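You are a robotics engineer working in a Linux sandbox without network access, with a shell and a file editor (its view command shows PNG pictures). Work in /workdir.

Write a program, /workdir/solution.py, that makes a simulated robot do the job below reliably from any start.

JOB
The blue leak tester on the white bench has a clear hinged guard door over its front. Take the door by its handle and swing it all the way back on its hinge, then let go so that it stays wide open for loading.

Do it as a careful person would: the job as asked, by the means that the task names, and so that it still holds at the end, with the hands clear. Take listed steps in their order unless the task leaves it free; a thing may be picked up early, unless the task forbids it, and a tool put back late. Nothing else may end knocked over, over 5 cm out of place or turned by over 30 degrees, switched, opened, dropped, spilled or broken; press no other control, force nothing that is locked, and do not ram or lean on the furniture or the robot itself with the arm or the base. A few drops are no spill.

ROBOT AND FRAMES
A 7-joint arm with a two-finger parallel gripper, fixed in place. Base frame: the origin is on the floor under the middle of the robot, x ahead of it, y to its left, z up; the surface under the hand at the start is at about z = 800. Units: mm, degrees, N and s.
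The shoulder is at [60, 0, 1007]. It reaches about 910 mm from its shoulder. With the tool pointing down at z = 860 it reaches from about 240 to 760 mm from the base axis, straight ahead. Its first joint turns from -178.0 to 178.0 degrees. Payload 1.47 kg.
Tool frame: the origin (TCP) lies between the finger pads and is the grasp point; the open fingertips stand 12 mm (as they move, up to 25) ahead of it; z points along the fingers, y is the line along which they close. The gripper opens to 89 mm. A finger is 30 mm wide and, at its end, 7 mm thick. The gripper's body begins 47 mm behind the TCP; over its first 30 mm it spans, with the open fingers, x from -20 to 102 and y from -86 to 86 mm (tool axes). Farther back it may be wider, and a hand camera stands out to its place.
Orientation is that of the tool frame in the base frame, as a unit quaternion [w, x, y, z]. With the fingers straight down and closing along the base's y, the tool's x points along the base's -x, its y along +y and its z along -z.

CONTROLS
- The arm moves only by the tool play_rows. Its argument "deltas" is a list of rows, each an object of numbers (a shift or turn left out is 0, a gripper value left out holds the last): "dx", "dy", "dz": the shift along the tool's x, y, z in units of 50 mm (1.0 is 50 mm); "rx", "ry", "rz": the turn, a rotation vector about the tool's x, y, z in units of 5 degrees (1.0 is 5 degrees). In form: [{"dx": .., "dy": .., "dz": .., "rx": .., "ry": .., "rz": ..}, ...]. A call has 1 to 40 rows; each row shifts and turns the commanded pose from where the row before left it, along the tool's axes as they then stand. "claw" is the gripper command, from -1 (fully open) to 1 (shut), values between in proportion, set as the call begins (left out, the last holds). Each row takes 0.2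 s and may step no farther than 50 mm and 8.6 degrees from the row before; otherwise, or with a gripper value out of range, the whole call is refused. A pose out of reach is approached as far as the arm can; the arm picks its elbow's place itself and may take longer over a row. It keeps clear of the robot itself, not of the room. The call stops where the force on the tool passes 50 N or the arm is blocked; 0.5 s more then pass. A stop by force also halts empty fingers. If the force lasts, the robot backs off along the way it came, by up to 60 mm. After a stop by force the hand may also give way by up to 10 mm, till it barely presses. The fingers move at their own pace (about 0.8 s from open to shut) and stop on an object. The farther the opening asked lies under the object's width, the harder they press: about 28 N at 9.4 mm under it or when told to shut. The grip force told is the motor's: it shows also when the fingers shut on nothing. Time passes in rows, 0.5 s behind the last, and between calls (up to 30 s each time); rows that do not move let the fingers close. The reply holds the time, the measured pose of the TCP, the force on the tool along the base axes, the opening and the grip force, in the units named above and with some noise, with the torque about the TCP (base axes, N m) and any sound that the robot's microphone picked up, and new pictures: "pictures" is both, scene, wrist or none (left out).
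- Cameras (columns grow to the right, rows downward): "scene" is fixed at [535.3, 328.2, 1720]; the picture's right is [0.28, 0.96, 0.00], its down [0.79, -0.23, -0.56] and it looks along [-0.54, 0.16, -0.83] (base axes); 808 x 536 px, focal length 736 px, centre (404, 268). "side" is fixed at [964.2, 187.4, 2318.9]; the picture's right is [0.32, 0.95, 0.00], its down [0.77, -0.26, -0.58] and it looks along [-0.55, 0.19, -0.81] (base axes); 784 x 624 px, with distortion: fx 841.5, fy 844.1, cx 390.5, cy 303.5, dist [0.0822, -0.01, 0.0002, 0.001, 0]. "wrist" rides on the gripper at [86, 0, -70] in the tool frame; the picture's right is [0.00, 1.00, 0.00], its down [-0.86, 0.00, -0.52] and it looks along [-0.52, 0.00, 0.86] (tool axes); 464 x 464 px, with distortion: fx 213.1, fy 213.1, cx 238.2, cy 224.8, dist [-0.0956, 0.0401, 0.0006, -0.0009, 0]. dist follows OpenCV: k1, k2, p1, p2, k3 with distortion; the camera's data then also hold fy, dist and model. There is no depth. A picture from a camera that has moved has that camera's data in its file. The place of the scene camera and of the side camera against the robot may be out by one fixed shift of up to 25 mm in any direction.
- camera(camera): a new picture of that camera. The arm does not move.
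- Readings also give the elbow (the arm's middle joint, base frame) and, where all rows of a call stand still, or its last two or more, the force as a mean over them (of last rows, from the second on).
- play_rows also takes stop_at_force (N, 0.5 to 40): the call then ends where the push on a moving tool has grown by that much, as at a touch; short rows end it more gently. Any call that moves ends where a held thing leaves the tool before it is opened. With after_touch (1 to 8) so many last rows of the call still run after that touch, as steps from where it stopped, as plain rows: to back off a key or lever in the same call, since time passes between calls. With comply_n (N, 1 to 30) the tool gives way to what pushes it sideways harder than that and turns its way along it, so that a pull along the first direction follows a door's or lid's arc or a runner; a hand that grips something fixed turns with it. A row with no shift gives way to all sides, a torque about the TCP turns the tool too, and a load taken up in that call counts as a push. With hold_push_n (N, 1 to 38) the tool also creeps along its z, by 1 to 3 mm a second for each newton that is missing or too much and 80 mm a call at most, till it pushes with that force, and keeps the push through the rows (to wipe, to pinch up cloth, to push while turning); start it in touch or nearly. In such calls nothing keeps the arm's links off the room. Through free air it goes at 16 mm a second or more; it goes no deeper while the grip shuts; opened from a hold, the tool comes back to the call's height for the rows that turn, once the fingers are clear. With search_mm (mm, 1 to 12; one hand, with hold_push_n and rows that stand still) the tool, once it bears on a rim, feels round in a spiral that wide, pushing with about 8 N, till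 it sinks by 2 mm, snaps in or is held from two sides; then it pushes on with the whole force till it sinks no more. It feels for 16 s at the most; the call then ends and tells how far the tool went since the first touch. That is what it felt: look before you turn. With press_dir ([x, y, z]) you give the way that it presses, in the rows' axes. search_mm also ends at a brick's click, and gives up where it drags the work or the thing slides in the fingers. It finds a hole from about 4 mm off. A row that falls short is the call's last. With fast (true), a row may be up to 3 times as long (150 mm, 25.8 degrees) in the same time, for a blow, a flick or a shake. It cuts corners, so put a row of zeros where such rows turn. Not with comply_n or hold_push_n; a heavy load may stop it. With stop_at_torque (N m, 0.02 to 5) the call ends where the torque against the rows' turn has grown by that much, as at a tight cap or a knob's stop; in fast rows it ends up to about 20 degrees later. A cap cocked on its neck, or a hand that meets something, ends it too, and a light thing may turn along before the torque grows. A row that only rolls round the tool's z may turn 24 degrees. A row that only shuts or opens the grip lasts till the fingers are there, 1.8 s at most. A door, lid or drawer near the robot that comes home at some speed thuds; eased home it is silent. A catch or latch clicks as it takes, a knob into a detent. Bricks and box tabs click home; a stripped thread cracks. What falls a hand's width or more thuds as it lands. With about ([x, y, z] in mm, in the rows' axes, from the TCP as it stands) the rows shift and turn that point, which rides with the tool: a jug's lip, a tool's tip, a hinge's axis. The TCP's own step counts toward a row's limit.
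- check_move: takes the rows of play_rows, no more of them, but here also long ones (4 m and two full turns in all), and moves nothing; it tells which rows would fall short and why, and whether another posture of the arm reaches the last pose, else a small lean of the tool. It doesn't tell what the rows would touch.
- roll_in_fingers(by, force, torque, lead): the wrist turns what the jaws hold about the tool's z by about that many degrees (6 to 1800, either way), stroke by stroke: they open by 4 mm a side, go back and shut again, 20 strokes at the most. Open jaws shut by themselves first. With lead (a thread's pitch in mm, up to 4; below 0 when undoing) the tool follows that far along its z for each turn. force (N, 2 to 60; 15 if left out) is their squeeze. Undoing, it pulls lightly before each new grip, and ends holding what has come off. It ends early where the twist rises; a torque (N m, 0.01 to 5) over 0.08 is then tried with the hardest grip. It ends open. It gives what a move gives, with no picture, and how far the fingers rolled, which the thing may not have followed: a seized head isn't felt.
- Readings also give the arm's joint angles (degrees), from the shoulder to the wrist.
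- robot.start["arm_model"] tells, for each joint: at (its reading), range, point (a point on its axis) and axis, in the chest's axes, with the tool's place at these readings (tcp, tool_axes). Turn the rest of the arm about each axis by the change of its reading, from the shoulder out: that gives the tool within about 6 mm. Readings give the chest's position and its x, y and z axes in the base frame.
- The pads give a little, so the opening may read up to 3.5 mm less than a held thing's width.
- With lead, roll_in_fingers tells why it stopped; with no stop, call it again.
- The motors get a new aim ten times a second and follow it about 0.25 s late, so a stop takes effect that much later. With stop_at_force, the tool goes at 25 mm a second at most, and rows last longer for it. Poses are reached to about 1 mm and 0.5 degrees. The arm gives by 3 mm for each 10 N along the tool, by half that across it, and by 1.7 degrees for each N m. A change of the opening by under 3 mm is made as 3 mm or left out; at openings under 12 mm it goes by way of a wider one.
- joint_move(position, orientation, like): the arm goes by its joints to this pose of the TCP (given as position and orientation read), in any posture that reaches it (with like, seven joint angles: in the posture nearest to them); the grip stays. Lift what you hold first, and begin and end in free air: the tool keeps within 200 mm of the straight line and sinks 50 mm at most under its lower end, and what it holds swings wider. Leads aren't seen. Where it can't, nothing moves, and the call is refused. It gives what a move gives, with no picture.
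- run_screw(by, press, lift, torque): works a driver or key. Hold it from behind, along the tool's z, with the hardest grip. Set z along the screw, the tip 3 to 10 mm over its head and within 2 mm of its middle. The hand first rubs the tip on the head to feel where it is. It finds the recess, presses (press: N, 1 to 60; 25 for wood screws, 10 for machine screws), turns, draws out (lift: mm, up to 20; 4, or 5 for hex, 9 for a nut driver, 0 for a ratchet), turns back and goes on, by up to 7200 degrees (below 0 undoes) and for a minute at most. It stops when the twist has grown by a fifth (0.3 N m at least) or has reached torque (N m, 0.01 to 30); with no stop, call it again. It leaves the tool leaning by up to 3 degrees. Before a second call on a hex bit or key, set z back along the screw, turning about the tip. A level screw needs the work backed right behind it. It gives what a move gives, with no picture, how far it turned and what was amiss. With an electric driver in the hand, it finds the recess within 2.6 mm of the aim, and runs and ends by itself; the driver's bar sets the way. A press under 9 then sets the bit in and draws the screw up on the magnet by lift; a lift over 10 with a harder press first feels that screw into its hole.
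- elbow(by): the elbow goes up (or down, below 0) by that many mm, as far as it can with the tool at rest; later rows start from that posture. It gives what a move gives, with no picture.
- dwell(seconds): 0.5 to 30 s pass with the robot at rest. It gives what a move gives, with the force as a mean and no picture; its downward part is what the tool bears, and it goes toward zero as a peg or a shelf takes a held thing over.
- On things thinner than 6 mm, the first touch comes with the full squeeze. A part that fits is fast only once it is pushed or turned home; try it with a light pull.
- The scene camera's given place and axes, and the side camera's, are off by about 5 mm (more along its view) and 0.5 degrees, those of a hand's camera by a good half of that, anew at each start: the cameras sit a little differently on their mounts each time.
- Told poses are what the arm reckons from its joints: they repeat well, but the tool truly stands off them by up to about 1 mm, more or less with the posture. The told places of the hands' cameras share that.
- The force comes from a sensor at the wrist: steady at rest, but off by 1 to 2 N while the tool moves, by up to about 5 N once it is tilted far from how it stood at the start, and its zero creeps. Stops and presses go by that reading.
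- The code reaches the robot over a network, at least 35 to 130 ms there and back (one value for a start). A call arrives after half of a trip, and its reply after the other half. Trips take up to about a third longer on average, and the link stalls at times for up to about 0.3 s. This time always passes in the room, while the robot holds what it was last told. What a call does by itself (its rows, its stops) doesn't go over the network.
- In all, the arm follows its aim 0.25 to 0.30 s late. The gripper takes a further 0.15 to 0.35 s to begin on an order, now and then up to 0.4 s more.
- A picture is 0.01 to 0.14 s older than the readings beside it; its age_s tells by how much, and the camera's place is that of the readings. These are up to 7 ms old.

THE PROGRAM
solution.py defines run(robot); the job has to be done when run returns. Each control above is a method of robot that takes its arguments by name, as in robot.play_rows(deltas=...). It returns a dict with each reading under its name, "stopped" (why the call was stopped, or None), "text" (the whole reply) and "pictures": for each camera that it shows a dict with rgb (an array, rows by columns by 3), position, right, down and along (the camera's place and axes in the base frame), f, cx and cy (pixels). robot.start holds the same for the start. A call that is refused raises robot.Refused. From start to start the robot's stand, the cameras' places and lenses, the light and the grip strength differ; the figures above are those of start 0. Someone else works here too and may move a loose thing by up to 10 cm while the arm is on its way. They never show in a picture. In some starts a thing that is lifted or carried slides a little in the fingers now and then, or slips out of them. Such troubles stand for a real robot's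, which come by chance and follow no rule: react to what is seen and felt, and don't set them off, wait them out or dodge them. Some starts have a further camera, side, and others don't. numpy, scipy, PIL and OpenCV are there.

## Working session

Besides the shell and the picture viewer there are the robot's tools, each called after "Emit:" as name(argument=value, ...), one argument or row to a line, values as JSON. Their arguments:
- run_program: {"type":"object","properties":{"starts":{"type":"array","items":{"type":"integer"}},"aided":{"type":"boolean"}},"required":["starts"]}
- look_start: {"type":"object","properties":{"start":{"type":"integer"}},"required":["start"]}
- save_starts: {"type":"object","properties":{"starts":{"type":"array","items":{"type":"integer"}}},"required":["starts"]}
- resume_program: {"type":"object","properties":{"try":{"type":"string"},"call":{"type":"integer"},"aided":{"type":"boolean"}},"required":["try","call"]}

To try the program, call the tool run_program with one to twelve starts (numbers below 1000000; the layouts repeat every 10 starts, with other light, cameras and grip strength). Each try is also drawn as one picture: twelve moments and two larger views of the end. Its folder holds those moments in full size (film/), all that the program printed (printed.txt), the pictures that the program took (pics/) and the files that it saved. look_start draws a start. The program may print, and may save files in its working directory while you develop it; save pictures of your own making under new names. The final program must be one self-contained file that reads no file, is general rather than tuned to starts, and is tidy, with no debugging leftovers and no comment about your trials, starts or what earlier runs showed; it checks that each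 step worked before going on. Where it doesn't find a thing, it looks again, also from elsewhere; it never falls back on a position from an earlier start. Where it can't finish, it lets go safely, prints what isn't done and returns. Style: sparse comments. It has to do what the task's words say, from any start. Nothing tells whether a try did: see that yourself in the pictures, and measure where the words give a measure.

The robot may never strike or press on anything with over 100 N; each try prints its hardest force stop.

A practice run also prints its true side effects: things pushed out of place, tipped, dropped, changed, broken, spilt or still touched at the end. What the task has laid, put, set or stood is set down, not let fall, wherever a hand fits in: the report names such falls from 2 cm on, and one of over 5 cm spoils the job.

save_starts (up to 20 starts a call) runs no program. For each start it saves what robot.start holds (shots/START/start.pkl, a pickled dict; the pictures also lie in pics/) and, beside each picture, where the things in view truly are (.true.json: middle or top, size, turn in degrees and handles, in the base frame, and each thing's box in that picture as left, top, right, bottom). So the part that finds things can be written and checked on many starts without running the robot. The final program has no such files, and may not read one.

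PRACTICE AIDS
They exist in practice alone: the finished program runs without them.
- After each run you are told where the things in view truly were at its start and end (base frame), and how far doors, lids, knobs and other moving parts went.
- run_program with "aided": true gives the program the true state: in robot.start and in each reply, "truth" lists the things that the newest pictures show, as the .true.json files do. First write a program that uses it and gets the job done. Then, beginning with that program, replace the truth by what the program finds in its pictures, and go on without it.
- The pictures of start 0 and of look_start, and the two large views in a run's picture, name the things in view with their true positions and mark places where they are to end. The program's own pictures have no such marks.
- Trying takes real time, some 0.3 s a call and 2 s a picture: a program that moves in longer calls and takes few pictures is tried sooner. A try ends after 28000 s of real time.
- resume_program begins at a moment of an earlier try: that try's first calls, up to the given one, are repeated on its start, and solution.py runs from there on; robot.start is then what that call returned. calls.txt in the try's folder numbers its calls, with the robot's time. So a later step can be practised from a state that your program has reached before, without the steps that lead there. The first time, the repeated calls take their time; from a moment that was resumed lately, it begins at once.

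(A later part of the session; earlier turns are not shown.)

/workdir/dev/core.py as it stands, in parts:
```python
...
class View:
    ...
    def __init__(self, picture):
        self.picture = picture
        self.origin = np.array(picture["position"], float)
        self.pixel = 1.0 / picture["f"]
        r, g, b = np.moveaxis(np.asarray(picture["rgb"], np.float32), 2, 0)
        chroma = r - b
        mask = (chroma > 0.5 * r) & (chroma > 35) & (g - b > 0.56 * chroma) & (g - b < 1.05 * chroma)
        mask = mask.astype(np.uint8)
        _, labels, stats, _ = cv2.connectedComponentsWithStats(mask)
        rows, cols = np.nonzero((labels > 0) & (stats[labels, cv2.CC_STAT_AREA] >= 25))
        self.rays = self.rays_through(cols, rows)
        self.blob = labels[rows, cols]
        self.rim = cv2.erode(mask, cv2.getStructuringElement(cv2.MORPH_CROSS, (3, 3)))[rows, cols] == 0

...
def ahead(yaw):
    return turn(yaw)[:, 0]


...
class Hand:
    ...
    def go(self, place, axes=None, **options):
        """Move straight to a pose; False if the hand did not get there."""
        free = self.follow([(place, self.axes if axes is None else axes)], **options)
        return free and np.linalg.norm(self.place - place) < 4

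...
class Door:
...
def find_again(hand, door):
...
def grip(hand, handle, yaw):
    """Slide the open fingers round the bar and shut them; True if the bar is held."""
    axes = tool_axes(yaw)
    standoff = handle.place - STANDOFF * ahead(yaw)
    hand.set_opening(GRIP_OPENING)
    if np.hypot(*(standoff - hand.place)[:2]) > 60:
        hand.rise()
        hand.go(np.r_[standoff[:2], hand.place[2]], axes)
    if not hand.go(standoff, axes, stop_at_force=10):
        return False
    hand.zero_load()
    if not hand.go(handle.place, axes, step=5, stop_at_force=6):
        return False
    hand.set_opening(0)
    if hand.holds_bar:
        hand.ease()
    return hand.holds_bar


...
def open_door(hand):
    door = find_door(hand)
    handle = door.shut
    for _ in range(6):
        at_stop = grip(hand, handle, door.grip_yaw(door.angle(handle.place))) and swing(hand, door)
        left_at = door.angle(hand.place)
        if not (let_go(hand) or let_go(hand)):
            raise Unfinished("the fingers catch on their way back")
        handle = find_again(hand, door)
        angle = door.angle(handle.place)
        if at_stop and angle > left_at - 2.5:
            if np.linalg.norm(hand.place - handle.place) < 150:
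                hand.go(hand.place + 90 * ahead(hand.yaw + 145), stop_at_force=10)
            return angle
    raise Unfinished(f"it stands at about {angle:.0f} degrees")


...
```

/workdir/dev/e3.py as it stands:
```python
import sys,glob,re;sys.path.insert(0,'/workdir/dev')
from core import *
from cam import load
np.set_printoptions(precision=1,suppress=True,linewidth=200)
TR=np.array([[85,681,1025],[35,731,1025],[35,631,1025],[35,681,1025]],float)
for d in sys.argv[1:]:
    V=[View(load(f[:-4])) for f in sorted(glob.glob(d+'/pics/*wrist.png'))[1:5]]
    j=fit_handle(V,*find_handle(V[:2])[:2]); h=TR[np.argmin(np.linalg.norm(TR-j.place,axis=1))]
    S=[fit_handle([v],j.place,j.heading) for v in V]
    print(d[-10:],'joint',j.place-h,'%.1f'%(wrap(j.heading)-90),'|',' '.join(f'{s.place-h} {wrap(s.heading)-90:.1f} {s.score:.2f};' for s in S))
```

Emit:
run_program(
  starts=[13,4,5,6],
)

```text
start 13: the program ran to its end; ended at 98 s after 47 calls; force stops 0; side effects: none; picture: runs/005_start13/film.png
truly, at the start (base frame, mm): tester guard door middle [144.0, 717.0, 1021.0], turned to 0.0 degrees (shut 0.0, open 115.0)
truly, at the end (base frame, mm): tester guard door middle [361.0, 574.0, 1021.0], turned to 115.0 degrees (shut 0.0, open 115.0); measuring jug middle [620.0, 550.0, 962.0], turned -20.0 degrees; lid middle [620.0, 750.0, 1105.0], turned 5.0 degrees; hydraulic oil bottle middle [620.0, 750.0, 1001.0], turned 5.0 degrees
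truly, parts that move: tester guard door turns from 0 (shut) to 115 (open) degrees: 0 at the start, 0 to 115 on the way, 115 at the end; tester start button slides from 0 (shut) to 3 (open) mm: -0 at the start, -0 to -0 on the way, -0 at the end; tester switch turns from 0 (shut) to 90 (open) degrees: 0 at the start, 0 to 0 on the way, 0 at the end; tester stop button slides from 0 (shut) to 3 (open) mm: -0 at the start, -0 to -0 on the way, -0 at the end; sealing ram slides from 0 (shut) to 85 (open) mm: -0 at the start, -0 to -0 on the way, -0 at the end; press ram slides from 0 (shut) to 44 (open) mm: 0 at the start, 0 to 0 on the way, 0 at the end; press lever turns from 0 (shut) to 120 (open) degrees: 0 at the start, 0 to 0 on the way, 0 at the end; top tool cabinet drawer slides from 0 (shut) to 375 (open) mm: 0 at the start, 0 to 0 on the way, 0 at the end
w 11.6 28.3 [  32   -8   22  149  116   74 -144]  
play 3 53.7 [169.3, 478.5, 1024.2] y113.5 F [-2.2 -2.  -0.2] w 11.6 27.7 [  32   -8   22  149  116   74 -144]  
play 3 55.0 [168.6, 478.9, 1024.2] y113.0 F [ 0.7  1.2 -0.9] w 11.6 27.7 [  32   -9   23  149  117   73 -144]  
   hinge [ 305.   714.  1023.7] angle 53.0
play 14 59.2 [219.9, 455.9, 1024.6] y113.2 F [-0.2  0.5 -1.6] w 11.6 28.3 [  27   -6   17  146  107   78 -143]  
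   hinge [ 305.7  714.1 1023.7] angle 64.7
play 14 62.7 [275.8, 444.0, 1024.6] y113.4 F [-0.7  0.9 -3.1] w 11.6 27.8 [  23    1   14  140  100   81 -142]  
   hinge [ 305.6  714.1 1023.7] angle 76.8
play 14 66.2 [332.6, 443.7, 1024.7] y113.4 F [-0.8  2.1 -5.6] w 11.6 27.8 [  20    9   11  130   95   83 -140]  
play 3 67.4 [332.6, 443.7, 1024.7] y113.3 F [-0.5  0.1 -3.2] w 11.6 27.7 [  20    9   11  130   95   83 -140]  
   hinge [ 305.6  714.1 1023.7] angle 88.8
play 14 70.9 [388.0, 455.8, 1024.7] y113.4 F [-1.1  1.7 -1.5] w 11.6 27.8 [  20   17   10  119   92   84 -136]  
   hinge [ 305.1  713.7 1023.7] angle 101.0
play 14 74.3 [422.8, 470.6, 1024.8] y120.0 F [-2.   3.9 -1.4] w 11.6 27.5 [  20   28   10  103   85   88 -131]  
play 3 75.6 [423.1, 470.8, 1024.7] y119.9 F [-0.7  1.3 -0.9] w 11.6 27.6 [  20   28   10  103   85   88 -131]  
   hinge [ 304.5  713.1 1023.7] angle 109.4
play 15 79.2 [443.4, 482.0, 1024.6] y124.7 F [-0.6  1.1 -0.7] w 11.6 27.6 [  20   36   10   92   81   92 -127]  
   hinge [ 304.1  712.7 1023.7] angle 114.5
play 15 80.6 [444.7, 483.1, 1024.7] y125.9 F [-1.1 -0.3 -0.5] w 11.6 28.1 [  20   37   10   89   80   93 -127] stopped in row 4: the force on the tool changed by as much a 
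   hinge [ 303.9  712.5 1023.7] angle 114.9
play 15 81.8 [444.8, 483.1, 1024.7] y126.4 F [-0.3  0.1 -0.8] w 11.6 27.9 [  20   38   10   89   80   93 -126] stopped in row 3: the force on the tool changed by as much a 
play 8 85.4 [445.4, 482.9, 1024.6] y126.9 F [ 0.2  0.3 -1.1] w 26.4 0.0 [  20   38   10   88   80   94 -126]  
play 20 90.1 [496.2, 414.9, 1024.6] y126.9 F [ 0.2  0.2 -0.6] w 26.4 0.1 [  13   42    8   81   76  102 -124]  
play 4 92.8 [495.8, 414.8, 1065.0] y126.9 F [ 0.3  0.3 -0.6] w 26.4 0.0 [  12   39    9   81   77  102 -120]  
FIND 2 Handle(place=array([ 442. ,  492.3, 1022.2]), heading=np.float64(200.86070456619572), score=0.9536889351236237)
play 5 98.3 [498.1, 325.0, 1065.2] y126.7 F [ 0.4  0.3 -0.7] w 26.4 0.0 [   5   35    7   87   72  111 -124]  
The guard door stands open at its stop, about 115 degrees round.

start 4: the program ran to its end; ended at 184 s after 65 calls; force stops 0; side effects: none; picture: runs/005_start4/film.png
truly, at the start (base frame, mm): tester guard door middle [194.0, 717.0, 1021.0], turned to 0.0 degrees (shut 0.0, open 115.0)
truly, at the end (base frame, mm): tester guard door middle [412.0, 574.0, 1021.0], turned to 115.0 degrees (shut 0.0, open 115.0); measuring jug middle [670.0, 550.0, 962.0], turned -20.0 degrees; lid middle [670.0, 750.0, 1105.0], turned 5.0 degrees; hydraulic oil bottle middle [670.0, 750.0, 1001.0], turned 5.0 degrees
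truly, parts that move: tester guard door turns from 0 (shut) to 115 (open) degrees: 0 at the start, 0 to 115 on the way, 115 at the end; tester start button slides from 0 (shut) to 3 (open) mm: -0 at the start, -0 to -0 on the way, -0 at the end; tester switch turns from 0 (shut) to 90 (open) degrees: 0 at the start, 0 to 0 on the way, 0 at the end; tester stop button slides from 0 (shut) to 3 (open) mm: -0 at the start, -0 to -0 on the way, -0 at the end; sealing ram slides from 0 (shut) to 85 (open) mm: -0 at the start, -0 to -0 on the way, -0 at the end; press ram slides from 0 (shut) to 44 (open) mm: 0 at the start, 0 to 0 on the way, 0 at the end; press lever turns from 0 (shut) to 120 (open) degrees: 0 at the start, 0 to 0 on the way, 0 at the end; top tool cabinet drawer slides from 0 (shut) to 375 (open) mm: 0 at the start, 0 to 0 on the way, 0 at the end
81.0, 443.1, 1026.3] y118.2 F [-4.5 -0.5  2.7] w 26.0 0.0 [  20   34    2   94   85   94 -128]  
play 20 125.5 [521.3, 368.9, 1026.4] y118.2 F [-4.4 -0.4  2.6] w 26.0 0.0 [  13   36    0   90   81  102 -127]  
play 4 128.2 [521.4, 368.8, 1066.4] y118.4 F [-4.4 -0.5  2.7] w 26.0 0.0 [  13   33    0   89   82  103 -123]  
FIND 2 Handle(place=array([ 432.5,  462.8, 1026.1]), heading=np.float64(191.6492770522784), score=0.8937495296154135)
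play 8 131.7 [521.4, 368.8, 1066.2] y118.2 F [-4.4 -0.5  2.7] w 34.1 0.1 [  13   33    0   89   82  103 -123]  
play 8 139.7 [521.7, 368.4, 1240.3] y118.2 F [-4.4 -0.6  2.7] w 34.1 0.1 [  10   26    3   76   86  104 -102]  
play 5 141.3 [462.9, 383.5, 1240.1] y111.5 F [-4.5 -0.9  2.6] w 34.1 0.1 [  13    8    4   99   88   94 -107]  
play 10 150.9 [462.7, 382.9, 1026.7] y110.9 F [-4.5 -0.8  2.8] w 34.1 0.1 [  16   22    1  112   87   92 -133]  
play 20 155.5 [433.0, 461.8, 1026.7] y111.0 F [-4.4 -0.9  2.7] w 34.1 0.0 [  22   22    6  111   93   83 -134]  
play 8 158.2 [433.0, 461.8, 1026.8] y111.0 F [-4.3 -0.9  2.7] w 11.7 19.4 [  22   22    6  111   93   83 -134]  
   hinge [ 347.8  712.7 1026.1] angle 101.5
play 14 161.6 [464.8, 474.8, 1026.6] y118.4 F [-4.5 -0.8  2.9] w 11.7 19.8 [  21   34    6   94   86   89 -128]  
   hinge [ 347.9  712.8 1026.1] angle 108.9
play 15 165.2 [485.5, 486.2, 1026.7] y123.2 F [-4.  -0.8  2.7] w 11.7 19.4 [  21   42    6   81   82   94 -124]  
   hinge [ 347.9  712.8 1026.1] angle 114.0
play 15 166.9 [490.4, 489.0, 1026.6] y125.0 F [-4.4 -1.   3. ] w 11.7 20.1 [  22   45    7   77   81   95 -122] stopped in row 6: the force on the tool changed by as much a 
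   hinge [ 348.1  712.9 1026.1] angle 115.2
play 15 168.2 [490.4, 489.0, 1026.6] y125.8 F [-4.5 -0.5  2.7] w 11.7 20.0 [  21   46    7   76   81   96 -122] stopped in row 3: the force on the tool changed by as much a 
play 8 171.0 [490.4, 489.0, 1026.6] y125.8 F [-4.5 -0.3  2.6] w 26.4 0.0 [  21   46    7   76   81   96 -121]  
play 20 175.6 [540.5, 420.5, 1026.3] y125.8 F [-4.3 -0.3  2.6] w 26.4 0.1 [  14   51    6   67   78  104 -118]  
play 4 178.3 [540.7, 420.3, 1066.8] y125.8 F [-4.3 -0.2  2.6] w 26.4 0.1 [  14   48    6   66   78  104 -114]  
FIND 2 Handle(place=array([ 490.9,  488.9, 1026. ]), heading=np.float64(202.70197283285341), score=0.9576985448311637)
play 5 183.6 [541.8, 330.2, 1066.8] y126.4 F [-4.3 -0.2  2.7] w 26.4 0.1 [   8   43    2   73   76  113 -119]  
The guard door stands open at its stop, about 115 degrees round.

start 5: the program ran to its end; ended at 130 s after 61 calls; force stops 0; side effects: none; picture: runs/005_start5/film.png
truly, at the start (base frame, mm): tester guard door middle [144.0, 767.0, 1021.0], turned to 0.0 degrees (shut 0.0, open 115.0)
truly, at the end (base frame, mm): tester guard door middle [360.0, 624.0, 1021.0], turned to 114.4 degrees (shut 0.0, open 115.0); measuring jug middle [620.0, 600.0, 962.0], turned -20.0 degrees; lid middle [620.0, 800.0, 1105.0], turned 5.0 degrees; hydraulic oil bottle middle [620.0, 800.0, 1001.0], turned 5.0 degrees
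truly, parts that move: tester guard door turns from 0 (shut) to 115 (open) degrees: 0 at the start, 0 to 114.9 on the way, 114.4 at the end; tester start button slides from 0 (shut) to 3 (open) mm: -0 at the start, -0 to -0 on the way, -0 at the end; tester switch turns from 0 (shut) to 90 (open) degrees: 0 at the start, 0 to 0 on the way, 0 at the end; sealing ram slides from 0 (shut) to 85 (open) mm: -0 at the start, -0 to -0 on the way, -0 at the end; tester stop button slides from 0 (shut) to 3 (open) mm: -0 at the start, -0 to -0 on the way, -0 at the end; press ram slides from 0 (shut) to 44 (open) mm: 0 at the start, 0 to 0 on the way, 0 at the end; press lever turns from 0 (shut) to 120 (open) degrees: 0 at the start, 0 to 0 on the way, 0 at the end; top tool cabinet drawer slides from 0 (shut) to 375 (open) mm: 0 at the start, 0 to 0 on the way, 0 at the end
1.3 [390.4, 525.4, 1026.0] y115.1 F [-3.8 -2.8  1.9] w 11.2 21.0 [  31   25    5  108   96   81 -134]  
play 3 92.6 [389.7, 525.3, 1026.0] y115.0 F [-3.6 -2.5  1.8] w 11.2 21.3 [  32   25    5  108   96   80 -134]  
   hinge [ 293.3  769.9 1027.2] angle 102.1
play 14 96.1 [416.2, 537.4, 1026.0] y121.3 F [-6.1 -6.4  2.5] w 11.2 21.0 [  31   34    5   94   90   86 -129]  
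play 3 97.3 [415.0, 536.5, 1026.0] y121.0 F [-5.8 -5.5  2. ] w 11.2 20.8 [  31   34    5   95   90   86 -129]  
play 3 98.5 [414.1, 536.1, 1025.8] y120.7 F [-5.8 -4.   1.9] w 11.2 21.2 [  31   33    5   95   91   86 -129]  
play 3 99.8 [412.8, 535.4, 1025.7] y120.5 F [-5.3 -3.5  1.7] w 11.2 20.9 [  31   33    5   96   91   85 -129]  
play 3 101.0 [412.0, 534.9, 1025.8] y120.3 F [-5.1 -3.2  2. ] w 11.2 20.5 [  31   32    5   97   91   85 -130]  
   hinge [ 293.7  770.4 1027.2] angle 107.1
play 14 104.5 [419.7, 539.1, 1025.7] y122.2 F [-5.1 -3.5  1.7] w 11.2 21.6 [  30   35    5   92   89   87 -128]  
play 3 105.8 [419.0, 538.7, 1025.9] y122.0 F [-5.1 -2.5  1.9] w 11.2 21.2 [  30   35    5   92   90   87 -128]  
play 3 107.0 [418.4, 538.5, 1025.8] y121.9 F [-5.  -2.5  1.9] w 11.2 20.7 [  30   35    5   93   90   86 -128]  
play 3 108.2 [417.7, 537.9, 1025.7] y121.6 F [-4.4 -2.2  2. ] w 11.2 20.6 [  30   34    5   93   90   86 -128]  
play 3 109.5 [417.4, 537.8, 1025.7] y121.5 F [-4.  -2.8  2.1] w 11.2 20.8 [  30   34    5   94   90   86 -128]  
   hinge [ 293.9  770.6 1027.2] angle 108.4
play 15 112.7 [433.7, 547.1, 1026.0] y125.7 F [-2.2  0.3  2.1] w 11.2 21.2 [  30   41    5   83   86   90 -124] stopped in row 13: the force on the tool changed by as much  
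   hinge [ 294.   770.7 1027.2] angle 112.4
play 15 114.0 [433.6, 547.0, 1026.0] y125.7 F [-2.4  0.5  2.1] w 11.2 20.9 [  30   41    5   83   86   90 -124] stopped in row 3: the force on the tool changed by as much a 
play 8 116.8 [435.0, 545.8, 1025.9] y125.2 F [-0.8 -0.9  1.7] w 26.0 0.2 [  30   41    5   83   86   89 -124]  
play 20 121.5 [483.8, 476.7, 1025.5] y125.2 F [-0.7 -0.9  1.8] w 26.0 0.0 [  23   42    3   80   83   97 -123]  
play 4 124.2 [483.3, 476.9, 1066.0] y125.3 F [-0.8 -1.2  2. ] w 26.0 0.0 [  22   39    4   80   83   98 -119]  
FIND 2 Handle(place=array([ 437.1,  540.7, 1026.2]), heading=np.float64(204.6007799036556), score=0.9333756536479012)
play 6 129.6 [483.7, 386.4, 1065.4] y125.3 F [-0.8 -0.7  1.8] w 26.0 0.0 [  16   33    0   89   80  106 -124]  
The guard door stands open at its stop, about 112 degrees round.

start 6: the program ran to its end; ended at 140 s after 59 calls; force stops 0; side effects: none; picture: runs/005_start6/film.png
truly, at the start (base frame, mm): tester guard door middle [144.0, 667.0, 1021.0], turned to 0.0 degrees (shut 0.0, open 115.0); measuring jug middle [620.0, 500.0, 962.0], turned -20.0 degrees
truly, at the end (base frame, mm): tester guard door middle [362.0, 524.0, 1021.0], turned to 115.0 degrees (shut 0.0, open 115.0); measuring jug middle [620.0, 500.0, 962.0], turned -20.0 degrees; lid middle [620.0, 700.0, 1105.0], turned 5.0 degrees; hydraulic oil bottle middle [620.0, 700.0, 1001.0], turned 5.0 degrees
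truly, parts that move: tester guard door turns from 0 (shut) to 115 (open) degrees: 0 at the start, 0 to 115 on the way, 115 at the end; sealing ram slides from 0 (shut) to 85 (open) mm: -0 at the start, -0 to -0 on the way, -0 at the end; press lever turns from 0 (shut) to 120 (open) degrees: 0 at the start, 0 to 0 on the way, 0 at the end; press ram slides from 0 (shut) to 44 (open) mm: 0 at the start, 0 to 0 on the way, 0 at the end; tester start button slides from 0 (shut) to 3 (open) mm: -0 at the start, -0 to -0 on the way, -0 at the end; tester switch turns from 0 (shut) to 90 (open) degrees: 0 at the start, 0 to 0 on the way, 0 at the end; tester stop button slides from 0 (shut) to 3 (open) mm: -0 at the start, -0 to -0 on the way, -0 at the end; top tool cabinet drawer slides from 0 (shut) to 375 (open) mm: 0 at the start, 0 to 0 on the way, 0 at the end
w 26.0 0.0 [ -2 -29  -2 126  70  79 -92]  
play 6 86.5 [370.6, 283.5, 1239.4] y76.0 F [-0.8  2.8 -1.3] w 26.0 0.0 [  2 -42  11 135  77  66 -85]  
FIND 2 Handle(place=array([ 265.6,  399.1, 1027.2]), heading=np.float64(168.85275288709798), score=1.0)
play 8 89.7 [370.7, 283.4, 1239.4] y76.0 F [-0.8  2.6 -1.3] w 34.1 0.1 [  2 -42  11 135  77  66 -85]  
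play 9 92.1 [297.7, 320.1, 1240.0] y112.0 F [-0.2  4.6 -0.7] w 34.1 0.1 [  16  -26   -2  133   87   97 -108]  
play 10 101.5 [297.8, 319.7, 1026.3] y112.3 F [-0.1  4.5 -0.8] w 34.1 0.2 [  16   -6   -2  147   84   95 -141]  
play 20 106.1 [265.3, 400.1, 1028.3] y112.5 F [ 0.   4.4 -0.8] w 34.1 0.0 [  24   -6    7  147   97   85 -141]  
play 8 108.9 [265.3, 400.1, 1028.4] y112.4 F [-0.1  4.5 -0.9] w 11.7 28.6 [  24   -6    7  147   97   85 -141]  
   hinge [ 298.8  662.5 1024.8] angle 75.3
play 14 112.2 [319.9, 398.8, 1028.0] y112.7 F [-0.7  4.2 -0.8] w 11.7 28.0 [  21    2    5  137   93   88 -140]  
   hinge [ 298.8  662.5 1024.8] angle 87.1
play 14 115.6 [374.8, 409.0, 1028.3] y112.7 F [-1.   5.  -0.8] w 11.7 28.2 [  20   11    4  126   91   89 -138]  
   hinge [ 299.   662.5 1024.8] angle 99.2
play 14 119.0 [417.0, 425.6, 1028.2] y119.6 F [-0.9  4.9 -0.7] w 11.7 28.1 [  20   23    4  110   85   94 -133]  
   hinge [ 299.1  662.6 1024.8] angle 109.0
play 15 122.5 [437.6, 436.9, 1028.2] y124.6 F [-0.7  4.8 -0.5] w 11.7 28.1 [  20   31    5   98   81   97 -130]  
   hinge [ 299.2  662.7 1024.8] angle 114.0
play 15 124.0 [440.5, 438.5, 1028.3] y125.7 F [-0.4  4.5 -0.6] w 11.7 27.9 [  20   32    5   96   80   98 -129] stopped in row 5: the force on the tool changed by as much a 
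   hinge [ 299.3  662.8 1024.8] angle 114.7
play 15 125.2 [440.5, 438.6, 1028.3] y126.3 F [-0.1  4.6 -0.6] w 11.7 27.6 [  19   33    5   95   80   98 -129] stopped in row 3: the force on the tool changed by as much a 
play 8 127.8 [440.9, 438.5, 1028.3] y126.7 F [-0.1  4.6 -0.5] w 26.0 0.0 [  19   33    5   94   80   99 -128]  
play 19 132.1 [491.9, 370.0, 1028.7] y126.7 F [ 0.2  4.7 -0.3] w 26.0 0.0 [  12   38    3   87   76  107 -127]  
play 4 134.8 [491.9, 370.2, 1068.7] y126.7 F [ 0.3  4.6 -0.5] w 26.0 0.0 [  12   35    4   86   77  108 -123]  
FIND 2 Handle(place=array([ 440.2,  436.4, 1025. ]), heading=np.float64(202.1453920657858), score=0.9757962588473205)
play 5 139.9 [495.2, 280.2, 1069.0] y126.7 F [ 0.1  4.7 -0.4] w 26.0 0.1 [   4   33    1   89   72  116 -126]  
The guard door stands open at its stop, about 114 degrees round.
```

```bash
cd /workdir; head -52 runs/005_start5/printed.txt | cut -c1-150; for i in 13 4 6; do grep -E 'DOOR|INJECT' runs/005_start$i/printed.txt | cut -c1-170; done; head -16 runs/005_start13/printed.txt | cut -c1-150
```

```text
MODE miss
FIND 1 Handle(place=array([  34.3,  720.1, 1038.7]), heading=np.float64(90.21327925207461), score=0.9923558026407228)
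FIND 1 None
FIND 1 Handle(place=array([  33.5,  718.1, 1047.1]), heading=np.float64(88.38098573147322), score=0.9907539118065434)
join 0 2.9 [216.9, 389.0, 1240.1] y118.0 F [-1.  -1.3  0.9] w 88.8 0.1 [ 41 -30  -2 126  70  78 -92]  
play 6 4.8 [103.7, 417.7, 1238.9] y118.0 F [-1.1 -0.8  1. ] w 88.8 0.0 [ 43 -42  11 135  77  67 -85]  
FIND 2 Handle(place=array([  32. ,  732.3, 1025.8]), heading=np.float64(91.23780420028403), score=0.9981412639405205)
play 11 8.3 [129.9, 620.4, 1065.9] y131.4 F [-0.5 -0.7  2.2] w 88.8 0.1 [  49   16   18  114  102   69 -133]  
play 6 10.3 [61.2, 652.9, 1027.3] y109.9 F [-1.  -1.2  1.5] w 88.8 0.1 [  59   14   25  121  143   48 -159]  
DOOR Handle(place=array([  53.3,  730. , 1027.2]), heading=90.56375703330235, score=0.9538100960034046) [ 316.   766.5 1027.2]
play 8 13.8 [61.1, 652.8, 1026.2] y109.9 F [-1.4 -1.3  1.6] w 34.0 0.0 [  59   14   25  121  143   48 -160]  
play 3 15.7 [83.2, 650.2, 1027.2] y110.4 F [-1.2 -1.3  1.6] w 34.0 0.1 [  57   14   24  121  138   49 -156]  
play 20 19.4 [61.0, 709.3, 1027.7] y110.4 F [-0.8 -2.8  2.1] w 34.0 0.4 [  62   24   24  107  140   42 -159] stopped in row 16: the force on the tool 
play 8 22.1 [58.3, 708.0, 1027.5] y110.9 F [-2.8 -4.4  2.1] w 26.8 1.6 [  62   24   24  108  140   42 -158]  
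play 20 26.8 [90.3, 630.2, 1027.7] y110.5 F [-1.2 -1.3  1.7] w 26.0 0.1 [  56   11   23  126  138   51 -155]  
play 4 29.5 [90.7, 630.1, 1067.4] y110.5 F [-1.  -1.1  1.2] w 26.0 0.0 [  56    6   24  124  135   48 -150]  
FIND 2 Handle(place=array([  33.7,  733.5, 1025.7]), heading=np.float64(450.5723893435586), score=1.0)
play 8 33.2 [90.7, 630.1, 1067.3] y110.5 F [-1.  -1.   1.3] w 34.0 0.0 [  56    6   24  124  135   48 -150]  
play 4 36.5 [61.9, 653.5, 1025.6] y109.5 F [-1.3 -1.1  1.7] w 34.0 0.1 [  59   14   25  121  143   48 -160]  
play 19 41.0 [33.5, 734.0, 1026.3] y109.5 F [-1.  -1.1  1.3] w 34.0 0.2 [  66   28   25  101  145   38 -164]  
play 8 43.8 [34.0, 734.0, 1026.3] y108.9 F [-0.  -1.   1.7] w 11.6 20.4 [  66   28   25  101  146   38 -164]  
   hinge [ 316.   766.5 1027.2] angle -1.3
play 15 47.4 [38.1, 709.5, 1026.1] y113.7 F [-0.1 -0.4  2.1] w 11.2 20.6 [  62   25   26  107  138   43 -158]  
   hinge [ 316.   766.7 1027.2] angle 3.7
play 14 50.9 [57.7, 653.0, 1026.0] y113.7 F [2.5 1.5 1.7] w 11.2 21.1 [  58   15   25  121  137   50 -156]  
play 3 52.1 [57.5, 653.5, 1026.0] y113.4 F [1.3 0.5 1.7] w 11.2 21.1 [  58   15   25  120  137   49 -156]  
play 3 53.4 [57.5, 653.4, 1026.0] y113.4 F [1.4 0.5 1.6] w 11.2 21.1 [  58   15   25  120  137   49 -156]  
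play 3 54.6 [57.2, 654.3, 1026.1] y113.4 F [ 0.  -0.6  1.8] w 11.2 21.0 [  58   15   25  120  137   49 -156]  
   hinge [ 315.2  769.1 1027.2] angle 15.5
play 14 58.1 [89.3, 603.1, 1026.0] y113.5 F [1.4 1.8 1.6] w 11.6 20.3 [  53    7   23  131  133   56 -152]  
play 3 59.3 [88.4, 604.3, 1025.9] y113.5 F [0.1 0.2 1.6] w 11.2 20.5 [  53    7   23  130  133   56 -152]  
   hinge [ 313.4  772.2 1027.2] angle 27.5
play 14 62.8 [130.6, 562.7, 1026.0] y113.6 F [4.  7.  1.7] w 12.0 20.2 [  48    2   19  137  126   63 -149]  
play 3 64.0 [129.5, 563.5, 1025.9] y113.7 F [1.4 3.1 1.6] w 12.0 20.6 [  48    2   19  137  126   63 -149]  
play 3 65.3 [129.0, 563.9, 1025.9] y113.7 F [-0.9  0.6  1.7] w 12.0 20.7 [  48    3   19  137  126   62 -149]  
   hinge [ 310.2  774.5 1027.2] angle 39.5
play 14 68.7 [178.7, 533.2, 1026.1] y113.5 F [3.  8.6 1.9] w 12.8 19.9 [  44    1   15  138  118   68 -146]  
play 3 70.0 [178.1, 533.6, 1026.1] y113.7 F [-0.3  1.8  1.7] w 12.8 19.9 [  44    1   15  138  118   68 -146]  
play 3 71.3 [177.9, 533.7, 1026.1] y113.7 F [-1.2 -0.3  1.7] w 12.8 19.3 [  44    2   15  138  118   68 -146]  
   hinge [ 305.3  775.1 1027.2] angle 52.0
play 14 74.7 [231.0, 514.9, 1025.9] y113.8 F [-0.6  5.6  1.8] w 14.0 19.4 [  39    4   11  136  110   73 -143]  
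play 3 76.0 [230.5, 515.1, 1025.9] y113.7 F [-1.6  1.   2.2] w 14.0 19.4 [  39    4   11  136  110   73 -143]  
   hinge [ 300.2  773.8 1027.2] angle 64.8
play 14 79.4 [284.4, 508.7, 1025.9] y114.0 F [-1.7  6.9  2.2] w 14.8 18.2 [  35    9    8  129  104   76 -141]  
play 3 80.7 [286.2, 508.4, 1026.0] y113.7 F [-1.9  1.4  1.4] w 14.8 18.3 [  35    9    8  129  104   76 -141]  
   hinge [ 295.7  771.5 1027.2] angle 78.2
play 14 84.1 [339.8, 513.6, 1026.0] y113.9 F [-2.8  4.2  3.6] w 14.8 18.1 [  33   16    6  120  100   79 -138]  
play 3 85.4 [340.3, 513.8, 1026.0] y113.8 F [-2.5  1.4  2.3] w 14.8 18.3 [  33   16    6  120  100   78 -138]  
   hinge [ 292.5  769.2 1027.2] angle 91.3
play 14 88.8 [391.7, 526.1, 1025.9] y115.5 F [-3.5 -6.1  2.5] w 11.2 20.9 [  31   25    5  107   96   81 -134]  
play 3 90.1 [391.0, 525.8, 1025.9] y115.3 F [-3.7 -4.7  2.5] w 11.2 20.9 [  31   25    5  107   96   81 -134]  
play 3 91.3 [390.4, 525.4, 1026.0] y115.1 F [-3.8 -2.8  1.9] w 11.2 21.0 [  31   25    5  108   96   81 -134]  
DOOR Handle(place=array([  38. ,  681.7, 1023.7]), heading=90.78780140607547, score=0.9821494456435516) [ 300.5  719.3 1023.7]
DOOR Handle(place=array([  85.2,  679.4, 1026.1]), heading=89.54361030265707, score=0.9983838004671338) [ 348.4  711.3 1026.1]
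INJECT slip
INJECT slip
DOOR Handle(place=array([  33.3,  627.7, 1024.8]), heading=90.30217136816898, score=0.9866533358725322) [ 296.1  663.1 1024.8]
INJECT slip
MODE nohint
join 0 2.2 [474.1, 70.3, 1240.4] y59.6 F [-0.3 -0.3 -1.1] w 88.8 0.2 [-20 -30  -1 126  71  79 -93]  
play 6 4.1 [438.6, 181.1, 1239.0] y59.7 F [-0.3 -0.2 -1.2] w 88.8 0.0 [-17 -42  12 134  77  68 -84]  
FIND 2 None
join 0 6.0 [473.4, -76.5, 1240.0] y39.5 F [-0.2 -0.3 -1.3] w 88.8 0.1 [-40 -30  -1 126  70  79 -93]  
play 6 8.1 [477.3, 41.8, 1239.8] y39.7 F [-0.2 -0.5 -1.4] w 88.8 0.1 [-36 -42  12 134  77  68 -84]  
FIND 2 None
join 0 10.2 [405.4, 238.5, 1240.2] y84.5 F [-0.1 -0.2 -0.8] w 88.8 0.1 [  9 -30  -3 126  69  77 -92]  
play 6 12.2 [326.6, 324.4, 1240.1] y84.8 F [-0.3  0.1 -0.9] w 88.8 0.0 [ 13 -42   9 135  76  66 -84]  
FIND 2 Handle(place=array([  40.8,  683. , 1026.5]), heading=np.float64(92.81710219107858), score=0.941368273470216)
play 14 16.2 [142.7, 573.3, 1065.7] y132.7 F [ 0.4  0.8 -0.8] w 88.8 0.1 [  34   11   27  121   98   73 -134]  
play 6 18.2 [65.2, 602.7, 1022.8] y109.9 F [ 0.3  0.5 -0.9] w 88.8 0.1 [  45    6   36  132  142   52 -159]  
DOOR Handle(place=array([  38. ,  681.7, 1023.7]), heading=90.78780140607547, score=0.9821494456435516) [ 300.5  719.3 1023.7]
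play 8 21.5 [65.4, 602.8, 1023.0] y109.9 F [ 0.1  0.2 -0.8] w 34.0 0.0 [  45    6   36  132  142   52 -159]  
play 3 22.7 [68.3, 602.1, 1024.3] y110.7 F [ 0.   0.1 -0.9] w 34.0 0.1 [  44    6   36  132  140   52 -157]  
play 20 27.3 [38.4, 680.8, 1023.9] y110.8 F [ 0.1  0.1 -0.9] w 34.0 0.1 [  52   21   36  114  144   42 -165]  
```

View /workdir/runs/005_start5/film.png

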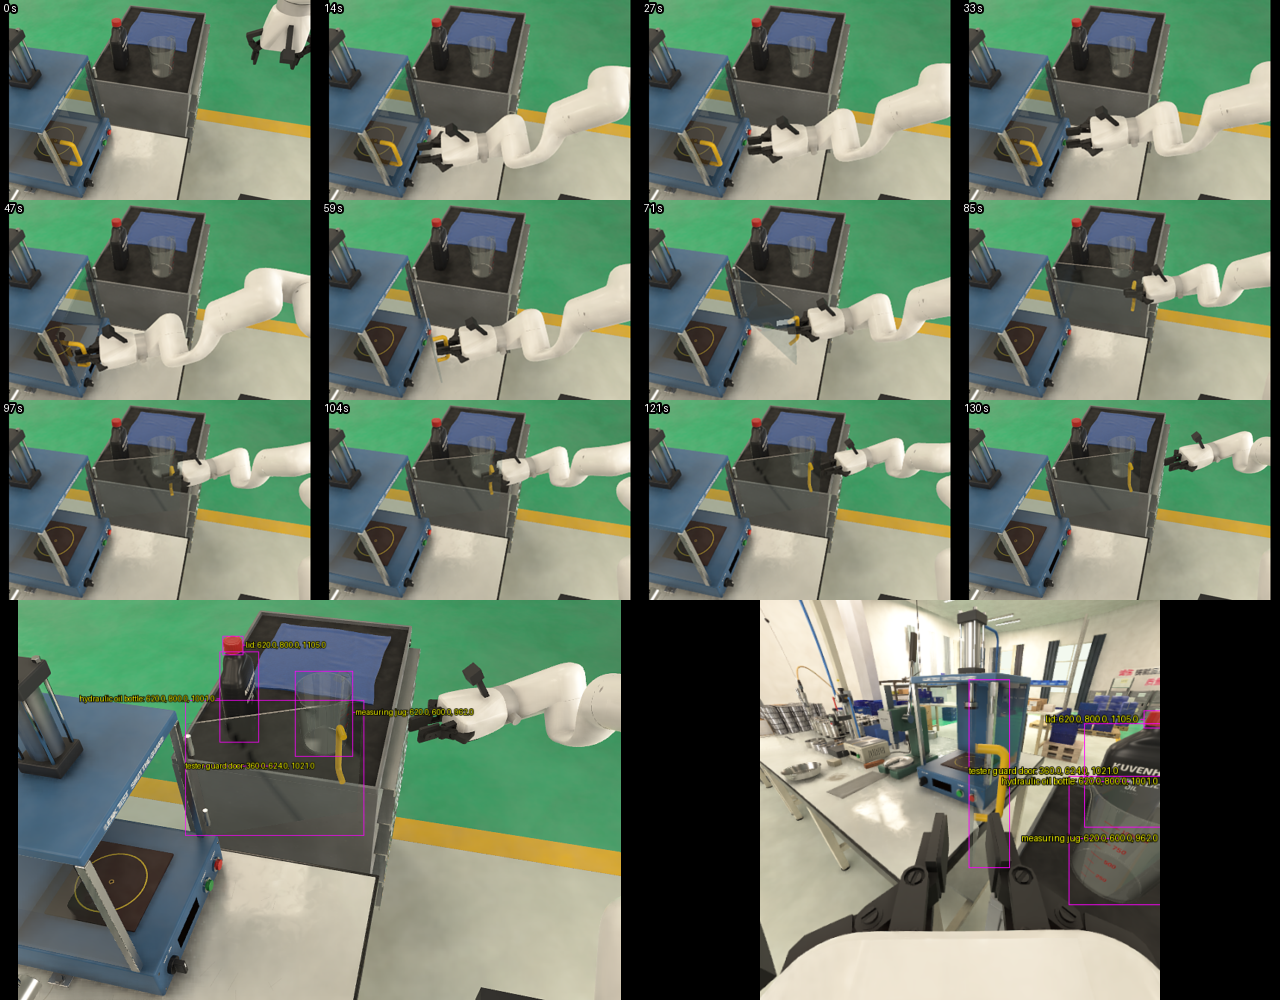

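```bash
cd /workdir; python3 - <<'E'
s=open('dev/core.py').read()
def rep(a,b):
    global s
    assert s.count(a)==1,a
    s=s.replace(a,b)
rep('''        handle = find_again(hand, door)
        angle = door.angle(handle.place)
''','''        handle = find_again(hand, door)
        if not door.track:  # never gripped, so the first sighting is in doubt
            door = Door(handle._replace(heading=door.shut.heading))
        angle = door.angle(handle.place)
''')
rep('''        mask = (chroma > 0.5 * r) & (chroma > 35) & (g - b > 0.56 * chroma) & (g - b < 1.05 * chroma)
        mask = mask.astype(np.uint8)
''','''        vivid = (chroma > 0.5 * r) & (chroma > 35)
        mask = (vivid & (g - b > 0.56 * chroma) & (g - b < 1.05 * chroma)).astype(np.uint8)
''')
rep("    if not hand.go(handle.place, axes, step=5, stop_at_force=6):","    if not hand.go(handle.place - 2 * ahead(yaw), axes, step=5, stop_at_force=6):")
open('dev/core.py','w').write(s)
E
cp dev/core.py solution.py; python3 -c "import solution"; python3 dev/e3.py runs/005_start4 runs/005_start5 runs/005_start6
```

```text
005_start4 joint [ 0.2 -1.6  1.1] 0.3 | [ 1.8 -3.5  4.2] 1.5 1.00; [ 10.3 -52.4  41.2] 3.0 0.75; [-0.1 -2.3  1.4] -1.6 1.00; [-0.7  0.9  0.3] 0.7 1.00;
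005_start5 joint [ 0.3 -1.   2.2] 2.5 | [  56.6 -109.1   81.5] -1.9 0.58; [-3.4  0.3  0.7] -0.7 1.00; [-1.6  0.4  1.6] 0.2 1.00; [-0.9  3.   0.6] 0.9 1.00;
005_start6 joint [-1.7 -3.3 -0.2] 1.2 | [ 1.6 -9.6  4.5] 2.7 1.00; [-2.1 -3.3  1. ] 0.5 1.00; [-1.1 -4.4  0.4] -0.5 1.00; [-2.1 -1.9 -0.5] 1.1 1.00;
```

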